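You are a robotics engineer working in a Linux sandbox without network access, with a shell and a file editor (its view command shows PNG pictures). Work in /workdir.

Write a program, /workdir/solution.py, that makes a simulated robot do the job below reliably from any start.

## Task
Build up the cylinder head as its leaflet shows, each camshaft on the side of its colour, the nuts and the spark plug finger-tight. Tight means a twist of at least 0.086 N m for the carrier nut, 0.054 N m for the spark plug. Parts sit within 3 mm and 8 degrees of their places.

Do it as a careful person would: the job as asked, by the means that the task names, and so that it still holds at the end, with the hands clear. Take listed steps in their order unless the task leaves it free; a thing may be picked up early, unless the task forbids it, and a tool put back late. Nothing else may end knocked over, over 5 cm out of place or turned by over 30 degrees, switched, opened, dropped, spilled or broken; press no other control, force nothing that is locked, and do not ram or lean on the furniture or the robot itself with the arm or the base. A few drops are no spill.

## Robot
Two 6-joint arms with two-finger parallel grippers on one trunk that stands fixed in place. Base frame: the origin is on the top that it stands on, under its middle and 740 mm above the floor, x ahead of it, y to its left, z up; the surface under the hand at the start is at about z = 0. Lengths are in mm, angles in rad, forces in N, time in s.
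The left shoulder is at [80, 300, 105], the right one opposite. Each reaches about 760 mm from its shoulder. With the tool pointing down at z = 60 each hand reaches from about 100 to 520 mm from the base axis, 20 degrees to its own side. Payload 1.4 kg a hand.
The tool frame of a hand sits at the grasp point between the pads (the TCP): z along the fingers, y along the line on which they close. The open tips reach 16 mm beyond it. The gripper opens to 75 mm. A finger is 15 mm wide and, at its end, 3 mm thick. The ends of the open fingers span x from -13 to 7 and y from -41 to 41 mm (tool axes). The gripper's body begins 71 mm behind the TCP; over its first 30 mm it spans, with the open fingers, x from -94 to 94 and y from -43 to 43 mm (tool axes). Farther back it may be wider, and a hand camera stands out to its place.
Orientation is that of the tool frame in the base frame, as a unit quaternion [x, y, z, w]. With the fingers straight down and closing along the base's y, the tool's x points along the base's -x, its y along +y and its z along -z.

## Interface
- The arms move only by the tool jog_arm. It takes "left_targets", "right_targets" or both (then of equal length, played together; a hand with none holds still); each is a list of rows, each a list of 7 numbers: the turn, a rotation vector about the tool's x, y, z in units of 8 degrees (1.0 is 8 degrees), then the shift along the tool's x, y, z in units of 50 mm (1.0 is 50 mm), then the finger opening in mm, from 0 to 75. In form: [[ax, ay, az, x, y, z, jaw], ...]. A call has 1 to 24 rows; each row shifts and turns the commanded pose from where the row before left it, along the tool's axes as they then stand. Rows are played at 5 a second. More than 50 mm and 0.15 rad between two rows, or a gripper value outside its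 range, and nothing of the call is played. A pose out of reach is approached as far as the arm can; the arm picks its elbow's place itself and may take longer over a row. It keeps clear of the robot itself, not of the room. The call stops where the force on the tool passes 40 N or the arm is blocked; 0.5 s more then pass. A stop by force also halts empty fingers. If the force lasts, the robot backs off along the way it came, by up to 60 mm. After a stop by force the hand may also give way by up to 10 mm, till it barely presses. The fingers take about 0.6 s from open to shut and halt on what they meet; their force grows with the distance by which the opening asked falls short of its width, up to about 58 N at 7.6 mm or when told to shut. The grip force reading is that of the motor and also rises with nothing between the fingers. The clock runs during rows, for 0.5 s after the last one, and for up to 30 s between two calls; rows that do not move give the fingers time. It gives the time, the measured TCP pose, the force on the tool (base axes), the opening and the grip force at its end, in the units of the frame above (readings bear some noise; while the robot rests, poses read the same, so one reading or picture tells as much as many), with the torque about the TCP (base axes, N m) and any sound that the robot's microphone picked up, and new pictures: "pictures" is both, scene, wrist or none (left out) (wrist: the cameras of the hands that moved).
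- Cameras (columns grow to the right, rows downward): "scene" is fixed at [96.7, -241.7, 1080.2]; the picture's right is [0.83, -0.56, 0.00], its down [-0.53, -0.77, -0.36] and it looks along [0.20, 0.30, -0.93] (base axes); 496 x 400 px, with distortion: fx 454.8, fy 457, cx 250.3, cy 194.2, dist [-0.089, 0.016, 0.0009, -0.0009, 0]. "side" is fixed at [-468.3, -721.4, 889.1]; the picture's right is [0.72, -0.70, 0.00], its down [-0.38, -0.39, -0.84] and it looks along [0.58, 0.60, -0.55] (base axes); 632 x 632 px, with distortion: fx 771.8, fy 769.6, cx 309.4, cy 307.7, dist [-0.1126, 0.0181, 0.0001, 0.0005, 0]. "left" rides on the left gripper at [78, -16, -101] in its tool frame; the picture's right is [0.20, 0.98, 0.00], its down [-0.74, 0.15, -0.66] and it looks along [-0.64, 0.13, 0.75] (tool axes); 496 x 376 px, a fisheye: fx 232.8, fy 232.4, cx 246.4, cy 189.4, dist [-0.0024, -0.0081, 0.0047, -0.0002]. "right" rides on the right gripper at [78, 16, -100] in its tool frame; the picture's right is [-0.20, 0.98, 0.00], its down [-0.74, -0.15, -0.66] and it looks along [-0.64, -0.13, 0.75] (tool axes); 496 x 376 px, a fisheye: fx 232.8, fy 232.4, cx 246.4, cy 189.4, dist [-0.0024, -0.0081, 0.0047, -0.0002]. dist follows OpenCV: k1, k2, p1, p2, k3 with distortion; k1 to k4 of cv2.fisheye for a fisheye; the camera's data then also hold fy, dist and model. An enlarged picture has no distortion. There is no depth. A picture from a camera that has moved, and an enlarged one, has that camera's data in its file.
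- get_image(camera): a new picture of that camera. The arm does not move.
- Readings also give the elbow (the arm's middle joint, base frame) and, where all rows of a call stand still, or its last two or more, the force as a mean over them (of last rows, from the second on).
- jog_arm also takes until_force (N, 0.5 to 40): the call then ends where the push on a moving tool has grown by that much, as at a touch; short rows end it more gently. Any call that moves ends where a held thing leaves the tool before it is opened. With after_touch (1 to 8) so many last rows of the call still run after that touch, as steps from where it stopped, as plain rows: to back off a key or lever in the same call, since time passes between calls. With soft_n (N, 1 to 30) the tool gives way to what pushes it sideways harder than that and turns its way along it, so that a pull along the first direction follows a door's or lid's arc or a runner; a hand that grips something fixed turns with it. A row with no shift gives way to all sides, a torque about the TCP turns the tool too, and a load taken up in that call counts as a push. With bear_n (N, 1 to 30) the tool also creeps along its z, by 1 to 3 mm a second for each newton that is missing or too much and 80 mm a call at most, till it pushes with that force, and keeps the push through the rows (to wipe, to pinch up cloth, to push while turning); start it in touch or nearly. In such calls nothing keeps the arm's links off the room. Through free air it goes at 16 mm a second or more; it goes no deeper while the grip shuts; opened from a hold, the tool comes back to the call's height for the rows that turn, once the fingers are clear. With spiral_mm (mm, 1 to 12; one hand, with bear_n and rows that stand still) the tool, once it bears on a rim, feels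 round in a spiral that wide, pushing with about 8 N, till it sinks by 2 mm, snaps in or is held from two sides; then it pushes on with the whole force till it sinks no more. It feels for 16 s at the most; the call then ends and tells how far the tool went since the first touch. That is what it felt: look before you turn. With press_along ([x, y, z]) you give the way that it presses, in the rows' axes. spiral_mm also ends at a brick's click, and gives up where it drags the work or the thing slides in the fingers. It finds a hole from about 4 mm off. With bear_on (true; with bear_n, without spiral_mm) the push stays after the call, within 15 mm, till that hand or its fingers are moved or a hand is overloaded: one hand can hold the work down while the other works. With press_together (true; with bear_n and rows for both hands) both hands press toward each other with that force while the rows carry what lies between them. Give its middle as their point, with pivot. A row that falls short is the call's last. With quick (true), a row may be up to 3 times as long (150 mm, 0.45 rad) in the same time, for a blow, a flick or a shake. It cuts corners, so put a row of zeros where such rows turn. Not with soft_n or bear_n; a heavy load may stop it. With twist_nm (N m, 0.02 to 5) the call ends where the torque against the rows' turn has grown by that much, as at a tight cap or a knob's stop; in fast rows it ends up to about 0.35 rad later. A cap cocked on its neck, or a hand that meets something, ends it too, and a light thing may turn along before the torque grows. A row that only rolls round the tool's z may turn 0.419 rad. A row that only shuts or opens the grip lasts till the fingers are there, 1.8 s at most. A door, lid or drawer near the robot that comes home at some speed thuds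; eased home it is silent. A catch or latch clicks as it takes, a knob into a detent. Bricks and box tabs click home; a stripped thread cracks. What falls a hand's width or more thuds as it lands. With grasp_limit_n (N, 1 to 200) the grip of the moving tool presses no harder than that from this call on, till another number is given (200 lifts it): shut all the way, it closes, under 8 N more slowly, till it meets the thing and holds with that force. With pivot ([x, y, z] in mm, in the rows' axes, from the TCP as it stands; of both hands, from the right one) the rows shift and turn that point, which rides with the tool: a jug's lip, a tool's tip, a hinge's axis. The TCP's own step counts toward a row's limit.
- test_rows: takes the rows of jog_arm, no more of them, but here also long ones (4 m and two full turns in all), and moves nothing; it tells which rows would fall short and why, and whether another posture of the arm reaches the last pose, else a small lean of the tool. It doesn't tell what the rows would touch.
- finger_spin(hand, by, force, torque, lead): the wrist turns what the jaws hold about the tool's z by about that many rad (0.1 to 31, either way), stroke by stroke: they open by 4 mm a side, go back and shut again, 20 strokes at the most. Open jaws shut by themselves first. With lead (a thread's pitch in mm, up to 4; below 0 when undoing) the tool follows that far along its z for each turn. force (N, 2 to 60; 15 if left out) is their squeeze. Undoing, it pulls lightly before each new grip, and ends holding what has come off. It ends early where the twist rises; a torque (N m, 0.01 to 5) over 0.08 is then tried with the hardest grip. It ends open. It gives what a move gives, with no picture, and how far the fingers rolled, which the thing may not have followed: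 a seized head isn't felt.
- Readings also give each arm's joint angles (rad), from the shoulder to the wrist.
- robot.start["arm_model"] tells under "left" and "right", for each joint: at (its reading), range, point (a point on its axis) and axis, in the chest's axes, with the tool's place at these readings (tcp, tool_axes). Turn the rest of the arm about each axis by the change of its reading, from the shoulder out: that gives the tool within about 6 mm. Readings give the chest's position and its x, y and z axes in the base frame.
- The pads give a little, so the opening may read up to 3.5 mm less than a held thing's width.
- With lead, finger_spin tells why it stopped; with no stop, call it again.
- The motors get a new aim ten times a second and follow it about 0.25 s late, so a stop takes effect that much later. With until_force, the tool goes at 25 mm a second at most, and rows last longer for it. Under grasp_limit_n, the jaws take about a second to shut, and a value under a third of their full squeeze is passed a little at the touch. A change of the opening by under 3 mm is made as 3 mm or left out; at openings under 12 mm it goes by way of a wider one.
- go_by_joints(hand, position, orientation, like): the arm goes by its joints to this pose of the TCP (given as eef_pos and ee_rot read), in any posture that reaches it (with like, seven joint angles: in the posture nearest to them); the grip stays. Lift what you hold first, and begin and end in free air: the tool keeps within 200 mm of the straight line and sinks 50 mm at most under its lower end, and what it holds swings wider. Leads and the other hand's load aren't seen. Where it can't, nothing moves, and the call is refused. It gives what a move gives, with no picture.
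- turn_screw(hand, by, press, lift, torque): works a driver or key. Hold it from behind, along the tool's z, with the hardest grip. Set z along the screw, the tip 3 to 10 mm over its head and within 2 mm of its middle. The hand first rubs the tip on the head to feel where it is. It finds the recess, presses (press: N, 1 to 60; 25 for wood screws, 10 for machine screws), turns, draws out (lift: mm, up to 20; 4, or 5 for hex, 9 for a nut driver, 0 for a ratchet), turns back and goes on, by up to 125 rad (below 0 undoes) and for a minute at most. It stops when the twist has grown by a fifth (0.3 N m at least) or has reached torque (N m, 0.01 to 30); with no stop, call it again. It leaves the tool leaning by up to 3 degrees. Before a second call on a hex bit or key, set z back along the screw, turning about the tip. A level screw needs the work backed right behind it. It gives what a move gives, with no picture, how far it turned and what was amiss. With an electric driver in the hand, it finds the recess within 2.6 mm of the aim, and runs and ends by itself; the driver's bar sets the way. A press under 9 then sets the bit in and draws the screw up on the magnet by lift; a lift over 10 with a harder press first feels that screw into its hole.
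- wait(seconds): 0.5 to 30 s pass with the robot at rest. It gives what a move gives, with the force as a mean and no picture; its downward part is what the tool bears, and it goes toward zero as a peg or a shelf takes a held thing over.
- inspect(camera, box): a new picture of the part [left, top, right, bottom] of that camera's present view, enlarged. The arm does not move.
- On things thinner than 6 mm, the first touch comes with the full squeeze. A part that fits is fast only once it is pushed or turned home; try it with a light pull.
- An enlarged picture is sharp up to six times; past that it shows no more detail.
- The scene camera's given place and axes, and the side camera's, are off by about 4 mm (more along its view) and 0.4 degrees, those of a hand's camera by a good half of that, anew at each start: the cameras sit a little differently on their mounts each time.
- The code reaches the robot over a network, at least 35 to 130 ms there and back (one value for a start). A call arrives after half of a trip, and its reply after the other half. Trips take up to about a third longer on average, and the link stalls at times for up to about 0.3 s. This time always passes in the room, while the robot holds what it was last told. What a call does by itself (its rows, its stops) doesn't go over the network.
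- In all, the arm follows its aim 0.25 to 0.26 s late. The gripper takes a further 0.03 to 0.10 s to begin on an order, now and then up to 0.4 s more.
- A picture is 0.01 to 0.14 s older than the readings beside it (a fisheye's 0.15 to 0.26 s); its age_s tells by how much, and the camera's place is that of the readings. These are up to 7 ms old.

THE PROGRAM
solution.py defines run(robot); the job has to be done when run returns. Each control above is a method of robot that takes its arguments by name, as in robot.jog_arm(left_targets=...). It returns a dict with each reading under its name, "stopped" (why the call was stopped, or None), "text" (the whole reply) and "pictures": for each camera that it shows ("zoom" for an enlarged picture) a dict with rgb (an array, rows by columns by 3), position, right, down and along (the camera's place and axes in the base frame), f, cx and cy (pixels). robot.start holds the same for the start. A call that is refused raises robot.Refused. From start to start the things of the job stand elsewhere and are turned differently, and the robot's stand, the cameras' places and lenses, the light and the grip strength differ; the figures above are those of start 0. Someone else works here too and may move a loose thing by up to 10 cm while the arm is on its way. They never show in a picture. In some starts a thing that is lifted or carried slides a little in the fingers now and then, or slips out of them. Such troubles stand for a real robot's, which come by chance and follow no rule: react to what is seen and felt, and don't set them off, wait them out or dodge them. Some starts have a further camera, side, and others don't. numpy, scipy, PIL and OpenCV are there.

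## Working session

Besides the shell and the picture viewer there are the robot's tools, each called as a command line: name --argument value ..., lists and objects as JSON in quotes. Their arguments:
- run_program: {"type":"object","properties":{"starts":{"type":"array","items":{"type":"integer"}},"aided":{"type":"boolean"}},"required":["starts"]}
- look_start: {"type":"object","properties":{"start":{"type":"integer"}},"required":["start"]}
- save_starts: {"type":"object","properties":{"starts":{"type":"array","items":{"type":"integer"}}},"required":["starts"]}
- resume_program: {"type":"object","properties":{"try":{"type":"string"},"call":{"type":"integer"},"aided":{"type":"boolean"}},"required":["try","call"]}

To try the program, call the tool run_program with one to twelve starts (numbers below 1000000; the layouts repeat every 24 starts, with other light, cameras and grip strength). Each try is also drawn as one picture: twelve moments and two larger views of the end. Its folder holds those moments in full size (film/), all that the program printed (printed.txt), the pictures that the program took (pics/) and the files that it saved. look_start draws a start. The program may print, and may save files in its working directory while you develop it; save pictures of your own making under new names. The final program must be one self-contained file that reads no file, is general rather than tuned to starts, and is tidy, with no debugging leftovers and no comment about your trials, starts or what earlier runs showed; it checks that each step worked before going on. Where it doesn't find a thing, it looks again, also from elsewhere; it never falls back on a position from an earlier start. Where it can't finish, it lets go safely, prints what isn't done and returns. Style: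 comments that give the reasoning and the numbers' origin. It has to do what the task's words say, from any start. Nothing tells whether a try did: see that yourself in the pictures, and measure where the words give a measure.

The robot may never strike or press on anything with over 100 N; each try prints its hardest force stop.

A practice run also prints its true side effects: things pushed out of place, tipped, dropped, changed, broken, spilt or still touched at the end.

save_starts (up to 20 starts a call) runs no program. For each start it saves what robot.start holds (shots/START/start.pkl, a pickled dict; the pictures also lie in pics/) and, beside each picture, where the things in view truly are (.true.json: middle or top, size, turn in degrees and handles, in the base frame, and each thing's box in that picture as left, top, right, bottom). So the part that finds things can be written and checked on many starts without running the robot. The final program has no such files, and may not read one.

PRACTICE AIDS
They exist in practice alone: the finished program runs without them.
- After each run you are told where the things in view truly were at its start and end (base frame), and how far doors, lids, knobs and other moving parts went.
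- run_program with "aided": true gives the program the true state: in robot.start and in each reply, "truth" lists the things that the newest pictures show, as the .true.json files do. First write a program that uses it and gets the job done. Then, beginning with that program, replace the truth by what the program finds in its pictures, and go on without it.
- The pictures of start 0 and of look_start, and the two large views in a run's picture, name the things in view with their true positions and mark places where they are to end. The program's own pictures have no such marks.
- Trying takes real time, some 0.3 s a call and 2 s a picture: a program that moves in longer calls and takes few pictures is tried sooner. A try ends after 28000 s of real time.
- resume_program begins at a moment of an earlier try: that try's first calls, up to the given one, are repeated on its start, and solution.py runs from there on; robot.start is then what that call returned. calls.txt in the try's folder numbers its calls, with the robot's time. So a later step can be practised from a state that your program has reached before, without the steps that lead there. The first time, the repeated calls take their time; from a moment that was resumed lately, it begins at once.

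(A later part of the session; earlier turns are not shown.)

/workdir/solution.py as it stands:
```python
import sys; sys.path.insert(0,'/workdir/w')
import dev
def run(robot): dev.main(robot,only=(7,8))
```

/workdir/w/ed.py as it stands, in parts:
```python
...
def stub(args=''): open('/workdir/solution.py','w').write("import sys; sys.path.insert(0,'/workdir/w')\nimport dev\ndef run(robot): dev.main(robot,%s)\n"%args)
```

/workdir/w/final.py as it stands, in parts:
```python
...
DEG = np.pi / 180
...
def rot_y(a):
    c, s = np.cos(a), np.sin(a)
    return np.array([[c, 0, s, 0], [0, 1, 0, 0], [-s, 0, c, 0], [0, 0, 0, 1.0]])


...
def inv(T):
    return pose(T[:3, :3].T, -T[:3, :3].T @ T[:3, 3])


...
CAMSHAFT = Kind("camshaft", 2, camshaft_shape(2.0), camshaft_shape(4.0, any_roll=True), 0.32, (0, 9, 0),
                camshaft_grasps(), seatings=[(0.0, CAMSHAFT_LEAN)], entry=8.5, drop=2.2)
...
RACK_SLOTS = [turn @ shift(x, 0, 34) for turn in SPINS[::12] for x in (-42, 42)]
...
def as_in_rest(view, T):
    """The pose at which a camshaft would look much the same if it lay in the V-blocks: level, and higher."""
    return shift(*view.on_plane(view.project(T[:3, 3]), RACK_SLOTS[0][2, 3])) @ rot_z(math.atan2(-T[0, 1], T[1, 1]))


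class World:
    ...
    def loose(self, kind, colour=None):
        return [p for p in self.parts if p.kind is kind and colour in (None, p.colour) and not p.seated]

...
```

run_program --starts '[84,91,95,98,106,108,110,113,114,116]' --aided true

```text
start 84: the program ran to its end; ended at 329 s after 180 calls; force stops 0; side effects: none; picture: runs/053_start84/film.png
truly, at the start (base frame, mm): blue inlet camshaft middle [483.0, 610.0, 34.0], turned -91.0 degrees; red exhaust camshaft middle [399.0, 611.0, 34.0], turned -91.0 degrees; bucket tappet middle [125.0, 532.0, 11.0], turned 146.0 degrees; bucket tappet middle [502.0, 411.0, 11.0], turned 85.0 degrees; bucket tappet middle [83.0, 592.0, 11.0], turned -175.0 degrees; bucket tappet middle [132.0, 329.0, 11.0], turned -2.0 degrees; dowel pin middle [270.0, 177.0, 12.0], turned 102.0 degrees; cam carrier middle [345.0, 244.0, 9.0], turned -80.0 degrees; dowel pin middle [486.0, 308.0, 12.0], turned -15.0 degrees; cam carrier middle [211.0, 435.0, 9.0], turned -178.0 degrees; carrier nut middle [230.0, 295.0, 6.0], turned 154.0 degrees; carrier nut middle [453.0, 229.0, 6.0], turned 103.0 degrees; carrier nut middle [206.0, 245.0, 6.0], turned 41.0 degrees; carrier nut middle [521.0, 306.0, 6.0], turned -176.0 degrees; spark plug middle [429.0, 108.0, 48.0], turned -95.0 degrees; gearbox mainshaft middle [365.0, -200.0, 104.0], turned -90.0 degrees
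truly, at the end (base frame, mm): blue inlet camshaft middle [403.0, 387.0, 98.0], turned -90.0 degrees; red exhaust camshaft middle [326.0, 389.0, 98.0], turned -90.0 degrees; bucket tappet middle [125.0, 532.0, 11.0], turned 146.0 degrees; bucket tappet middle [502.0, 411.0, 11.0], turned 85.0 degrees; bucket tappet middle [83.0, 592.0, 11.0], turned -175.0 degrees; bucket tappet middle [132.0, 329.0, 11.0], turned -2.0 degrees; dowel pin middle [270.0, 177.0, 12.0], turned 102.0 degrees; cam carrier middle [345.0, 244.0, 9.0], turned -80.0 degrees; dowel pin middle [486.0, 308.0, 12.0], turned -15.0 degrees; cam carrier middle [211.0, 435.0, 9.0], turned -178.0 degrees; carrier nut middle [230.0, 295.0, 6.0], turned 154.0 degrees; carrier nut middle [453.0, 229.0, 6.0], turned 103.0 degrees; carrier nut middle [206.0, 245.0, 6.0], turned 41.0 degrees; carrier nut middle [521.0, 306.0, 6.0], turned -176.0 degrees; spark plug middle [429.0, 108.0, 48.0], turned -95.0 degrees
END ok 2 calls 180 real 484 cpu 97

start 91: the program ran to its end; ended at 296 s after 159 calls; force stops 0; side effects: none; picture: runs/053_start91/film.png
truly, at the start (base frame, mm): blue inlet camshaft middle [501.0, 315.0, 34.0], turned -100.0 degrees; red exhaust camshaft middle [418.0, 329.0, 34.0], turned -100.0 degrees; bucket tappet middle [296.0, 349.0, 11.0], turned 22.0 degrees; bucket tappet middle [297.0, 277.0, 11.0], turned -111.0 degrees; bucket tappet middle [143.0, 234.0, 11.0], turned 122.0 degrees; bucket tappet middle [514.0, 155.0, 11.0], turned 176.0 degrees; dowel pin middle [226.0, 218.0, 12.0], turned 6.0 degrees; cam carrier middle [241.0, 23.0, 9.0], turned 61.0 degrees; dowel pin middle [596.0, -104.0, 12.0], turned -17.0 degrees; cam carrier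 middle [316.0, -72.0, 9.0], turned -115.0 degrees; carrier nut middle [410.0, -26.0, 6.0], turned 134.0 degrees; carrier nut middle [202.0, 182.0, 6.0], turned 24.0 degrees; carrier nut middle [438.0, -122.0, 6.0], turned -73.0 degrees; carrier nut middle [485.0, 80.0, 6.0], turned 117.0 degrees; spark plug middle [511.0, -59.0, 48.0], turned -90.0 degrees; double sliding gear middle [370.0, -330.0, 29.0], turned -90.0 degrees
truly, at the end (base frame, mm): blue inlet camshaft middle [403.0, 138.0, 98.0], turned -90.0 degrees; red exhaust camshaft middle [326.0, 138.0, 98.0], turned -90.0 degrees; bucket tappet middle [296.0, 349.0, 11.0], turned 22.0 degrees; bucket tappet middle [297.0, 277.0, 11.0], turned -111.0 degrees; bucket tappet middle [143.0, 234.0, 11.0], turned 122.0 degrees; bucket tappet middle [514.0, 155.0, 11.0], turned 176.0 degrees; dowel pin middle [226.0, 218.0, 12.0], turned 6.0 degrees; cam carrier middle [241.0, 23.0, 9.0], turned 61.0 degrees; dowel pin middle [596.0, -104.0, 12.0], turned -17.0 degrees; cam carrier middle [316.0, -72.0, 9.0], turned -115.0 degrees; carrier nut middle [410.0, -26.0, 6.0], turned 134.0 degrees; carrier nut middle [202.0, 182.0, 6.0], turned 24.0 degrees; carrier nut middle [438.0, -122.0, 6.0], turned -73.0 degrees; carrier nut middle [485.0, 80.0, 6.0], turned 117.0 degrees; spark plug middle [511.0, -59.0, 48.0], turned -90.0 degrees
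END ok 2 calls 159 real 447 cpu 80

start 95: the program ran to its end; ended at 316 s after 161 calls; force stops 0; side effects: none; picture: runs/053_start95/film.png
truly, at the start (base frame, mm): blue inlet camshaft middle [462.0, 292.0, 34.0], turned -92.0 degrees; red exhaust camshaft middle [221.0, 126.0, 23.0], turned 10.0 degrees; bucket tappet middle [178.0, 46.0, 11.0], turned 0.0 degrees; bucket tappet middle [394.0, -32.0, 11.0], turned 103.0 degrees; bucket tappet middle [289.0, 192.0, 11.0], turned 3.0 degrees; bucket tappet middle [201.0, 237.0, 11.0], turned -75.0 degrees; dowel pin middle [402.0, -189.0, 12.0], turned 160.0 degrees; cam carrier middle [140.0, -29.0, 9.0], turned 112.0 degrees; dowel pin middle [210.0, -133.0, 12.0], turned -146.0 degrees; cam carrier middle [381.0, -103.0, 9.0], turned 63.0 degrees; carrier nut middle [219.0, 34.0, 6.0], turned 45.0 degrees; carrier nut middle [274.0, -136.0, 6.0], turned 2.0 degrees; carrier nut middle [102.0, -105.0, 6.0], turned -45.0 degrees; carrier nut middle [203.0, 191.0, 6.0], turned 85.0 degrees; spark plug middle [490.0, -161.0, 48.0], turned -94.0 degrees; large golden gear middle [377.0, -285.0, 19.0], turned -90.0 degrees
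truly, at the end (base frame, mm): blue inlet camshaft middle [402.0, 89.0, 98.0], turned -90.0 degrees; red exhaust camshaft middle [326.0, 88.0, 98.0], turned -90.0 degrees; bucket tappet middle [178.0, 46.0, 11.0], turned 0.0 degrees; bucket tappet middle [394.0, -32.0, 11.0], turned 103.0 degrees; bucket tappet middle [289.0, 192.0, 11.0], turned 3.0 degrees; bucket tappet middle [201.0, 237.0, 11.0], turned -75.0 degrees; dowel pin middle [402.0, -189.0, 12.0], turned 160.0 degrees; cam carrier middle [140.0, -29.0, 9.0], turned 112.0 degrees; dowel pin middle [210.0, -133.0, 12.0], turned -146.0 degrees; cam carrier middle [381.0, -103.0, 9.0], turned 63.0 degrees; carrier nut middle [219.0, 34.0, 6.0], turned 45.0 degrees; carrier nut middle [274.0, -136.0, 6.0], turned 2.0 degrees; carrier nut middle [102.0, -105.0, 6.0], turned -45.0 degrees; carrier nut middle [203.0, 191.0, 6.0], turned 85.0 degrees; spark plug middle [490.0, -161.0, 48.0], turned -94.0 degrees
END ok 2 calls 161 real 463 cpu 90

start 98: the program ran to its end; ended at 274 s after 145 calls; force stops 0; side effects: none; picture: runs/053_start98/film.png
truly, at the start (base frame, mm): blue inlet camshaft middle [353.0, 529.0, 34.0], turned -92.0 degrees; red exhaust camshaft middle [269.0, 532.0, 34.0], turned -92.0 degrees; bucket tappet middle [446.0, 319.0, 11.0], turned 4.0 degrees; bucket tappet middle [199.0, 478.0, 11.0], turned -165.0 degrees; bucket tappet middle [158.0, 535.0, 11.0], turned -59.0 degrees; bucket tappet middle [435.0, 543.0, 11.0], turned -24.0 degrees; dowel pin middle [333.0, 407.0, 22.0], turned -141.0 degrees; cam carrier middle [161.0, 372.0, 9.0], turned 173.0 degrees; dowel pin middle [442.0, 205.0, 12.0], turned -92.0 degrees; cam carrier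 middle [328.0, 233.0, 9.0], turned -90.0 degrees; carrier nut middle [189.0, 236.0, 6.0], turned -136.0 degrees; carrier nut middle [311.0, 95.0, 6.0], turned 51.0 degrees; carrier nut middle [269.0, 156.0, 6.0], turned -64.0 degrees; carrier nut middle [184.0, 95.0, 6.0], turned -34.0 degrees; spark plug middle [402.0, 88.0, 48.0], turned -111.0 degrees; gearbox mainshaft middle [315.0, -250.0, 104.0], turned -90.0 degrees
truly, at the end (base frame, mm): blue inlet camshaft middle [353.0, 338.0, 98.0], turned -90.0 degrees; red exhaust camshaft middle [276.0, 338.0, 98.0], turned -90.0 degrees; bucket tappet middle [446.0, 319.0, 11.0], turned 4.0 degrees; bucket tappet middle [199.0, 478.0, 11.0], turned -165.0 degrees; bucket tappet middle [158.0, 535.0, 11.0], turned -59.0 degrees; bucket tappet middle [435.0, 543.0, 11.0], turned -24.0 degrees; dowel pin middle [333.0, 407.0, 22.0], turned -141.0 degrees; cam carrier middle [161.0, 372.0, 9.0], turned 173.0 degrees; dowel pin middle [442.0, 205.0, 12.0], turned -92.0 degrees; cam carrier middle [328.0, 233.0, 9.0], turned -90.0 degrees; carrier nut middle [189.0, 236.0, 6.0], turned -136.0 degrees; carrier nut middle [311.0, 95.0, 6.0], turned 51.0 degrees; carrier nut middle [269.0, 156.0, 6.0], turned -64.0 degrees; carrier nut middle [184.0, 95.0, 6.0], turned -34.0 degrees; spark plug middle [402.0, 88.0, 48.0], turned -111.0 degrees; end cover middle [245.0, -610.0, 14.0], turned -90.0 degrees
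END ok 2 calls 145 real 432 cpu 84

start 106: the program ran to its end; ended at 272 s after 146 calls; force stops 0; side effects: none; picture: runs/053_start106/film.png
truly, at the start (base frame, mm): blue inlet camshaft middle [466.0, 593.0, 34.0], turned -83.0 degrees; red exhaust camshaft middle [238.0, 290.0, 18.0], turned 94.0 degrees; bucket tappet middle [287.0, 535.0, 11.0], turned -47.0 degrees; bucket tappet middle [264.0, 592.0, 11.0], turned -84.0 degrees; bucket tappet middle [218.0, 656.0, 11.0], turned -81.0 degrees; bucket tappet middle [201.0, 451.0, 11.0], turned 170.0 degrees; dowel pin middle [381.0, 155.0, 12.0], turned 125.0 degrees; cam carrier middle [114.0, 456.0, 9.0], turned 34.0 degrees; dowel pin middle [416.0, 127.0, 12.0], turned 113.0 degrees; cam carrier middle [172.0, 169.0, 9.0], turned -7.0 degrees; carrier nut middle [514.0, 382.0, 6.0], turned -135.0 degrees; carrier nut middle [488.0, 459.0, 6.0], turned -153.0 degrees; carrier nut middle [294.0, 163.0, 6.0], turned -38.0 degrees; carrier nut middle [442.0, 180.0, 6.0], turned -39.0 degrees; spark plug middle [490.0, 202.0, 48.0], turned -91.0 degrees; gearbox mainshaft middle [365.0, -200.0, 104.0], turned -90.0 degrees
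truly, at the end (base frame, mm): blue inlet camshaft middle [402.0, 388.0, 98.0], turned -90.0 degrees; red exhaust camshaft middle [326.0, 388.0, 98.0], turned -90.0 degrees; bucket tappet middle [287.0, 535.0, 11.0], turned -47.0 degrees; bucket tappet middle [264.0, 592.0, 11.0], turned -84.0 degrees; bucket tappet middle [218.0, 656.0, 11.0], turned -81.0 degrees; bucket tappet middle [201.0, 451.0, 11.0], turned 170.0 degrees; dowel pin middle [381.0, 155.0, 12.0], turned 125.0 degrees; cam carrier middle [114.0, 456.0, 9.0], turned 34.0 degrees; dowel pin middle [416.0, 127.0, 12.0], turned 113.0 degrees; cam carrier middle [172.0, 169.0, 9.0], turned -7.0 degrees; carrier nut middle [514.0, 382.0, 6.0], turned -135.0 degrees; carrier nut middle [488.0, 459.0, 6.0], turned -153.0 degrees; carrier nut middle [294.0, 163.0, 6.0], turned -38.0 degrees; carrier nut middle [442.0, 180.0, 6.0], turned -39.0 degrees; spark plug middle [490.0, 202.0, 48.0], turned -91.0 degrees
END ok 2 calls 146 real 437 cpu 82

start 108: the program ran to its end; ended at 356 s after 170 calls; force stops 0; side effects: none; picture: runs/053_start108/film.png
truly, at the start (base frame, mm): blue inlet camshaft middle [483.0, 610.0, 34.0], turned -91.0 degrees; red exhaust camshaft middle [399.0, 611.0, 34.0], turned -91.0 degrees; bucket tappet middle [125.0, 532.0, 11.0], turned 146.0 degrees; bucket tappet middle [502.0, 411.0, 11.0], turned 85.0 degrees; bucket tappet middle [83.0, 592.0, 11.0], turned -175.0 degrees; bucket tappet middle [132.0, 329.0, 11.0], turned -2.0 degrees; dowel pin middle [270.0, 177.0, 12.0], turned 102.0 degrees; cam carrier middle [345.0, 244.0, 9.0], turned -80.0 degrees; dowel pin middle [486.0, 308.0, 12.0], turned -15.0 degrees; cam carrier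 middle [211.0, 435.0, 9.0], turned -178.0 degrees; carrier nut middle [230.0, 295.0, 6.0], turned 154.0 degrees; carrier nut middle [453.0, 229.0, 6.0], turned 103.0 degrees; carrier nut middle [206.0, 245.0, 6.0], turned 41.0 degrees; carrier nut middle [521.0, 306.0, 6.0], turned -176.0 degrees; spark plug middle [429.0, 108.0, 48.0], turned -95.0 degrees; gearbox mainshaft middle [365.0, -200.0, 104.0], turned -90.0 degrees
truly, at the end (base frame, mm): blue inlet camshaft middle [402.0, 387.0, 98.0], turned -90.0 degrees; red exhaust camshaft middle [326.0, 389.0, 98.0], turned -90.0 degrees; bucket tappet middle [125.0, 532.0, 11.0], turned 146.0 degrees; bucket tappet middle [502.0, 411.0, 11.0], turned 85.0 degrees; bucket tappet middle [83.0, 592.0, 11.0], turned -175.0 degrees; bucket tappet middle [132.0, 329.0, 11.0], turned -2.0 degrees; dowel pin middle [270.0, 177.0, 12.0], turned 102.0 degrees; cam carrier middle [345.0, 244.0, 9.0], turned -80.0 degrees; dowel pin middle [486.0, 308.0, 12.0], turned -15.0 degrees; cam carrier middle [211.0, 435.0, 9.0], turned -178.0 degrees; carrier nut middle [230.0, 295.0, 6.0], turned 154.0 degrees; carrier nut middle [453.0, 229.0, 6.0], turned 103.0 degrees; carrier nut middle [206.0, 245.0, 6.0], turned 41.0 degrees; carrier nut middle [521.0, 306.0, 6.0], turned -176.0 degrees; spark plug middle [429.0, 108.0, 48.0], turned -95.0 degrees
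END ok 2 calls 170 real 534 cpu 132

start 110: the program ran to its end; ended at 274 s after 139 calls; force stops 0; side effects: none; picture: runs/053_start110/film.png
truly, at the start (base frame, mm): blue inlet camshaft middle [479.0, 290.0, 34.0], turned -85.0 degrees; red exhaust camshaft middle [215.0, 167.0, 18.0], turned -160.0 degrees; bucket tappet middle [257.0, 341.0, 11.0], turned 47.0 degrees; bucket tappet middle [524.0, 80.0, 11.0], turned 171.0 degrees; bucket tappet middle [316.0, 299.0, 11.0], turned -76.0 degrees; bucket tappet middle [262.0, 251.0, 11.0], turned 137.0 degrees; dowel pin middle [494.0, 169.0, 12.0], turned -53.0 degrees; cam carrier middle [165.0, 33.0, 9.0], turned 86.0 degrees; dowel pin middle [258.0, -92.0, 12.0], turned 146.0 degrees; cam carrier middle [462.0, -210.0, 9.0], turned 98.0 degrees; carrier nut middle [158.0, -195.0, 6.0], turned -52.0 degrees; carrier nut middle [327.0, -57.0, 6.0], turned -141.0 degrees; carrier nut middle [306.0, -98.0, 6.0], turned 168.0 degrees; carrier nut middle [375.0, -43.0, 6.0], turned 114.0 degrees; spark plug middle [450.0, -131.0, 48.0], turned -110.0 degrees; large golden gear middle [377.0, -285.0, 19.0], turned -90.0 degrees
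truly, at the end (base frame, mm): blue inlet camshaft middle [402.0, 88.0, 98.0], turned -90.0 degrees; red exhaust camshaft middle [327.0, 89.0, 98.0], turned -90.0 degrees; bucket tappet middle [257.0, 341.0, 11.0], turned 47.0 degrees; bucket tappet middle [524.0, 80.0, 11.0], turned 171.0 degrees; bucket tappet middle [316.0, 299.0, 11.0], turned -76.0 degrees; bucket tappet middle [262.0, 251.0, 11.0], turned 137.0 degrees; dowel pin middle [494.0, 169.0, 12.0], turned -53.0 degrees; cam carrier middle [165.0, 33.0, 9.0], turned 86.0 degrees; dowel pin middle [258.0, -92.0, 12.0], turned 146.0 degrees; cam carrier middle [462.0, -210.0, 9.0], turned 98.0 degrees; carrier nut middle [158.0, -195.0, 6.0], turned -52.0 degrees; carrier nut middle [327.0, -57.0, 6.0], turned -141.0 degrees; carrier nut middle [306.0, -98.0, 6.0], turned 168.0 degrees; carrier nut middle [375.0, -43.0, 6.0], turned 114.0 degrees; spark plug middle [450.0, -131.0, 48.0], turned -110.0 degrees
END ok 2 calls 139 real 456 cpu 87

start 113: the program ran to its end; ended at 232 s after 123 calls; force stops 0; side effects: none; picture: runs/053_start113/film.png
truly, at the start (base frame, mm): blue inlet camshaft middle [424.0, 604.0, 34.0], turned -93.0 degrees; red exhaust camshaft middle [340.0, 609.0, 34.0], turned -93.0 degrees; bucket tappet middle [493.0, 499.0, 11.0], turned -158.0 degrees; bucket tappet middle [292.0, 208.0, 11.0], turned 75.0 degrees; bucket tappet middle [123.0, 559.0, 11.0], turned -126.0 degrees; bucket tappet middle [327.0, 483.0, 11.0], turned 76.0 degrees; dowel pin middle [201.0, 347.0, 12.0], turned 29.0 degrees; cam carrier middle [188.0, 432.0, 9.0], turned 95.0 degrees; dowel pin middle [515.0, 437.0, 12.0], turned 22.0 degrees; cam carrier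 middle [399.0, 218.0, 9.0], turned -38.0 degrees; carrier nut middle [191.0, 127.0, 6.0], turned -124.0 degrees; carrier nut middle [280.0, 253.0, 6.0], turned 82.0 degrees; carrier nut middle [503.0, 340.0, 6.0], turned 0.0 degrees; carrier nut middle [257.0, 368.0, 6.0], turned 50.0 degrees; spark plug middle [499.0, 208.0, 48.0], turned -88.0 degrees; gearbox mainshaft middle [365.0, -200.0, 104.0], turned -90.0 degrees
truly, at the end (base frame, mm): blue inlet camshaft middle [403.0, 388.0, 98.0], turned -90.0 degrees; red exhaust camshaft middle [327.0, 387.0, 98.0], turned -90.0 degrees; bucket tappet middle [493.0, 499.0, 11.0], turned -158.0 degrees; bucket tappet middle [292.0, 208.0, 11.0], turned 75.0 degrees; bucket tappet middle [123.0, 559.0, 11.0], turned -126.0 degrees; bucket tappet middle [327.0, 483.0, 11.0], turned 76.0 degrees; dowel pin middle [201.0, 347.0, 12.0], turned 29.0 degrees; cam carrier middle [188.0, 432.0, 9.0], turned 95.0 degrees; dowel pin middle [515.0, 437.0, 12.0], turned 22.0 degrees; cam carrier middle [399.0, 218.0, 9.0], turned -38.0 degrees; carrier nut middle [191.0, 127.0, 6.0], turned -124.0 degrees; carrier nut middle [280.0, 253.0, 6.0], turned 82.0 degrees; carrier nut middle [503.0, 340.0, 6.0], turned 0.0 degrees; carrier nut middle [257.0, 368.0, 6.0], turned 50.0 degrees; spark plug middle [499.0, 208.0, 48.0], turned -88.0 degrees
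END ok 2 calls 123 real 402 cpu 76

start 114: the program ran to its end; ended at 475 s after 261 calls; force stops 0; side effects: none; picture: runs/053_start114/film.png
truly, at the start (base frame, mm): blue inlet camshaft middle [482.0, 602.0, 34.0], turned -102.0 degrees; red exhaust camshaft middle [163.0, 531.0, 18.0], turned 144.0 degrees; bucket tappet middle [502.0, 453.0, 11.0], turned -160.0 degrees; bucket tappet middle [228.0, 287.0, 11.0], turned 170.0 degrees; bucket tappet middle [95.0, 626.0, 11.0], turned 138.0 degrees; bucket tappet middle [261.0, 576.0, 11.0], turned 112.0 degrees; dowel pin middle [476.0, 335.0, 12.0], turned 96.0 degrees; cam carrier middle [150.0, 291.0, 9.0], turned -169.0 degrees; dowel pin middle [235.0, 358.0, 12.0], turned -42.0 degrees; cam carrier middle [361.0, 169.0, 9.0], turned 75.0 degrees; carrier nut middle [339.0, 225.0, 6.0], turned -27.0 degrees; carrier nut middle [543.0, 86.0, 6.0], turned 119.0 degrees; carrier nut middle [275.0, 238.0, 6.0], turned -129.0 degrees; carrier nut middle [196.0, 130.0, 6.0], turned -102.0 degrees; spark plug middle [487.0, 206.0, 48.0], turned -103.0 degrees; pin stand middle [496.0, 243.0, 12.0], turned -103.0 degrees
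truly, at the end (base frame, mm): blue inlet camshaft middle [403.0, 387.0, 98.0], turned -90.0 degrees; red exhaust camshaft middle [328.0, 388.0, 98.0], turned -90.0 degrees; bucket tappet middle [502.0, 453.0, 11.0], turned -160.0 degrees; bucket tappet middle [228.0, 287.0, 11.0], turned 170.0 degrees; bucket tappet middle [95.0, 626.0, 11.0], turned 138.0 degrees; bucket tappet middle [261.0, 576.0, 11.0], turned 112.0 degrees; dowel pin middle [476.0, 335.0, 12.0], turned 96.0 degrees; cam carrier middle [150.0, 291.0, 9.0], turned -169.0 degrees; dowel pin middle [235.0, 358.0, 12.0], turned -42.0 degrees; cam carrier middle [361.0, 169.0, 9.0], turned 75.0 degrees; carrier nut middle [339.0, 225.0, 6.0], turned -27.0 degrees; carrier nut middle [543.0, 86.0, 6.0], turned 119.0 degrees; carrier nut middle [275.0, 238.0, 6.0], turned -129.0 degrees; carrier nut middle [196.0, 130.0, 6.0], turned -102.0 degrees; spark plug middle [487.0, 206.0, 48.0], turned -103.0 degrees
END ok 2 calls 261 real 563 cpu 120

start 116: the program ran to its end; ended at 316 s after 136 calls; force stops 0; side effects: none; picture: runs/053_start116/film.png
truly, at the start (base frame, mm): blue inlet camshaft middle [408.0, 588.0, 34.0], turned -93.0 degrees; red exhaust camshaft middle [324.0, 591.0, 34.0], turned -93.0 degrees; bucket tappet middle [149.0, 650.0, 11.0], turned -118.0 degrees; bucket tappet middle [166.0, 573.0, 11.0], turned 164.0 degrees; bucket tappet middle [262.0, 511.0, 11.0], turned 74.0 degrees; bucket tappet middle [231.0, 404.0, 11.0], turned 39.0 degrees; dowel pin middle [474.0, 118.0, 12.0], turned -26.0 degrees; cam carrier middle [524.0, 415.0, 9.0], turned -10.0 degrees; dowel pin middle [435.0, 166.0, 12.0], turned 126.0 degrees; cam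 carrier middle [204.0, 222.0, 9.0], turned 37.0 degrees; carrier nut middle [326.0, 86.0, 6.0], turned 93.0 degrees; carrier nut middle [327.0, 203.0, 6.0], turned 101.0 degrees; carrier nut middle [438.0, 222.0, 6.0], turned -146.0 degrees; carrier nut middle [296.0, 131.0, 6.0], turned -21.0 degrees; spark plug middle [498.0, 178.0, 48.0], turned -90.0 degrees; gearbox mainshaft middle [365.0, -200.0, 104.0], turned -90.0 degrees
truly, at the end (base frame, mm): blue inlet camshaft middle [403.0, 388.0, 98.0], turned -90.0 degrees; red exhaust camshaft middle [326.0, 387.0, 98.0], turned -90.0 degrees; bucket tappet middle [149.0, 650.0, 11.0], turned -118.0 degrees; bucket tappet middle [166.0, 573.0, 11.0], turned 164.0 degrees; bucket tappet middle [262.0, 511.0, 11.0], turned 74.0 degrees; bucket tappet middle [231.0, 404.0, 11.0], turned 39.0 degrees; dowel pin middle [474.0, 118.0, 12.0], turned -26.0 degrees; cam carrier middle [524.0, 415.0, 9.0], turned -10.0 degrees; dowel pin middle [435.0, 166.0, 12.0], turned 126.0 degrees; cam carrier middle [204.0, 222.0, 9.0], turned 37.0 degrees; carrier nut middle [326.0, 86.0, 6.0], turned 93.0 degrees; carrier nut middle [327.0, 203.0, 6.0], turned 101.0 degrees; carrier nut middle [438.0, 222.0, 6.0], turned -146.0 degrees; carrier nut middle [296.0, 131.0, 6.0], turned -21.0 degrees; spark plug middle [498.0, 178.0, 48.0], turned -90.0 degrees
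END ok 2 calls 136 real 536 cpu 138
```

```bash
cd /workdir; for r in runs/053*; do echo "$r: $(grep -E 'confirm cam' $r/log.txt | awk '{print $NF}' | tr '\n' ' ') | $(grep -E 'TRUE ' $r/log.txt | awk '{print $3 ":" $NF}' | tr '\n' ' ') | $(grep -c TROUBLE $r/log.txt)"; done; grep -hE "z side" runs/053*/log.txt | cut -c1-110 | head -60
```

```text
runs/053_start106: 4.05 3.50  | blue:4 red:4  | 0
runs/053_start108: 6.19 3.61 3.83  | blue:6 blue:4 red:4  | 1
runs/053_start110: 4.97 4.41  | blue:5 red:4  | 0
runs/053_start113: 4.38 4.10  | blue:4 red:4  | 0
runs/053_start114: 10.82 4.31 3.23  | blue:11 blue:5 red:4 red:3  | 0
runs/053_start116: 3.79 4.05  | blue:3 red:4  | 1
runs/053_start84: 6.14 3.18 2.61  | blue:6 blue:4 red:3  | 0
runs/053_start91: 4.81 4.40  | blue:4 red:5  | 0
runs/053_start95: 3.76 3.31  | blue:4 red:3  | 0
runs/053_start98: 4.41 3.43  | blue:4 red:3  | 0
77     z side0 [-0.3 -0.5 1.35] | T [37. 8. 99.] off [-0.4 -0.2 -0.3] tilt 3/3
78     z side [-0.26 -0.3 1.11] | T [37. 8. 99.] off [-0.4 -0.4 -0.1] tilt 3/3
138     z side0 [-0.33 -0.13 0.35] | T [-39. 8. 99.] off [-0.4 -0.6 0.6] tilt 4/4
139     z side [-0.41 -0.33 -0.08] | T [-39. 8. 98.] off [-0.3 -0.4 0. ] tilt 4/4
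81     z side0 [0.09 0.43 1. ] | T [38. 9. 98.] off [0.2 -0.1 -1. ] tilt 4/3
82     z side [0.19 1. 0.51] | T [38. 9. 98.] off [0.1 -0.7 -0.5] tilt 4/3
116     z side0 [-0.16 -0.66 0.25] | T [37. 7. 98.] off [-0.5 -1. -0.3] tilt 4/4
117     z side [0.13 -1.24 -0.2 ] | T [37. 7. 98.] off [-0.9 -0.5 0.2] tilt 4/4
162     z side0 [-0.16 -0.27 2.31] | T [-39. 8. 100.] off [-0.6 -0.4 -0.3] tilt 4/4
163     z side [0.1 -0.03 0.82] | T [-39. 9. 98.] off [-0.8 0.3 -0.8] tilt 4/4
86     z side0 [-0.2 -0.03 0.94] | T [37. 8. 99.] off [-0.5 -0.7 0.1] tilt 4/4
87     z side [-0.31 -0.87 -0.19] | T [37. 8. 98.] off [-0.4 0.2 0.2] tilt 4/4
129     z side0 [0.78 0.55 0.29] | T [-38. 9. 98.] off [-0.4 -0.3 -0.3] tilt 4/3
130     z side [0.06 -0.85 0.06] | T [-38. 9. 98.] off [0.3 1.1 -0. ] tilt 4/4
79     z side0 [-0.19 -0.41 2.04] | T [37. 8. 100.] off [-0.5 -0.3 -0. ] tilt 4/4
80     z side [-0.06 0.47 0.07] | T [38. 8. 98.] off [0.4 -1.2 -0.1] tilt 4/4
115     z side0 [-0.14 -1.01 1.49] | T [-39. 7. 99.] off [-0.6 -0.7 -0.5] tilt 3/4
116     z side [-0.32 -0.87 0.59] | T [-38. 7. 98.] off [0.6 -0.8 -0.6] tilt 3/4
100     z side0 [-0.68 -0.57 2.18] | T [37. 8. 100.] off [-0. -0.1 -0.1] tilt 4/4
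101     z side [0.58 -1.2 -0.04] | T [38. 8. 98.] off [-0.3 0.5 0.1] tilt 4/4
142     z side0 [-0.25 -0.37 0.04] | T [38. 7. 99.] off [0.5 -1.3 0.9] tilt 4/4
143     z side [-0.14 -0.13 -0.59] | T [38. 7. 99.] off [0.4 -1.6 1.5] tilt 4/4
253     z side0 [0.04 0.4 0.64] | T [-39. 8. 98.] off [-0.7 -1.1 -0.7] tilt 4/4
254     z side [0.14 0.78 -0.22] | T [-39. 8. 98.] off [-0.8 -1.5 0.2] tilt 4/3
96     z side0 [-0.16 1.17 2.04] | T [38. 8. 99.] off [0.4 -1.9 -1. ] tilt 3/3
97     z side [-0. 0.92 0.98] | T [38. 8. 98.] off [0.2 -1.6 -1. ] tilt 3/3
128     z side0 [-0.17 -0.71 1.67] | T [-39. 7. 99.] off [-0.5 -1. -0.7] tilt 4/4
129     z side [-0.4 -0.42 0.78] | T [-38. 7. 98.] off [0.7 -1.3 -0.8] tilt 4/4
71     z side0 [-0.58 0.96 1.68] | T [37. 9. 99.] off [-0.1 -0.7 -0.7] tilt 4/4
72     z side [-0.34 1.13 0.49] | T [38. 9. 98.] off [0.6 -0.8 -0.5] tilt 4/3
112     z side0 [-0.09 -0.92 0.4 ] | T [38. 7. 99.] off [0.4 -0.8 0.6] tilt 4/4
113     z side [-0.01 -0.9 -0.25] | T [38. 7. 99.] off [0.3 -0.8 1.2] tilt 4/4
172     z side0 [-0.17 0.7 1.01] | T [-39. 9. 99.] off [-0.5 -0.4 -0.1] tilt 3/4
173     z side [-0.47 1.71 0.68] | T [-39. 9. 98.] off [-0.2 -1.4 -0.7] tilt 3/3
101     z side0 [0.06 -0.38 0.78] | T [37. 8. 99.] off [-0.7 -0.3 0.2] tilt 4/4
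102     z side [0.09 -0.57 1.02] | T [38. 8. 99.] off [0.2 -0.1 -0.1] tilt 4/4
150     z side0 [-0.02 0.78 0.69] | T [-39. 8. 99.] off [-0.7 -1.5 0.2] tilt 4/3
151     z side [-0.64 -0.9 0.53] | T [-39. 8. 98.] off [-0.1 0.2 -0.6] tilt 4/4
117     z side0 [-0.42 0.86 1.73] | T [37. 9. 99.] off [-0.3 -0.6 -0.7] tilt 4/4
118     z side [-0.6 0.69 0.44] | T [37. 9. 99.] off [-0.1 -0.4 0.6] tilt 4/4
152     z side0 [-0.22 0.14 0.84] | T [-39. 8. 99.] off [-0.5 -0.8 0.1] tilt 3/3
153     z side [-0.42 0.23 0.33] | T [-39. 8. 99.] off [-0.3 -0.9 0.6] tilt 3/3
110     z side0 [0.33 -0.42 0.94] | T [27.31 3.16 98. ] off [-10.7 -5.1 -1. ] tilt 4/4
111     z side [0.15 -0.16 0.33] | T [27.31 3.16 98. ] off [-10.6 -5.4 -0.3] tilt 4/4
137     z side0 [-0.8 -0.89 2.52] | T [-49.69 3.16 100. ] off [-10.6 -4.7 -0.5] tilt 4/4
138     z side [-0.14 -1.12 0.62] | T [-49.69 3.16 98. ] off [-11.3 -4.4 -0.6] tilt 3/4
```

```bash
cd /workdir/w; ./E <<'EOF'
sub('65','''            yield [as_in_rest(view, shaft.pose) @ inv(slot) for shaft in self.loose(CAMSHAFT) for slot in RACK_SLOTS[:2]]
''','''            yield [as_in_rest(view, p.pose) @ inv(slot) for p in self.loose(CAMSHAFT) for slot in RACK_SLOTS[:2]]
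''')
sub('55','rot_y(-2.5 * DEG)','rot_y(-1.7 * DEG)')
stub("")
EOF
cat ../solution.py; awk 'length>120' ../w/final.py | head; cat summ.sh
```

```text
import sys; sys.path.insert(0,'/workdir/w')
import dev
def run(robot): dev.main(robot,)
#!/bin/bash
# brief account of runs: calls at each step, troubles
for d in "$@"; do echo -n "$(basename $d): "; awk '/SURVEY/{$1="";printf "%s; ",substr($0,1,80)} /STEP/{printf "%s@%s ",$3,$1} /TROUBLE|STOPPED|TEXT|REFUSED|cal failed/{n=$1;$1="";$2="";if($0!=p)printf "[%s%s] ",n,substr($0,1,44);else printf "+";p=$0} /deliver \[/{printf "(relay) "} /FINAL|END/{$1="";printf "%s",substr($0,1,90)} END{print ""}' $d/log.txt; done
```

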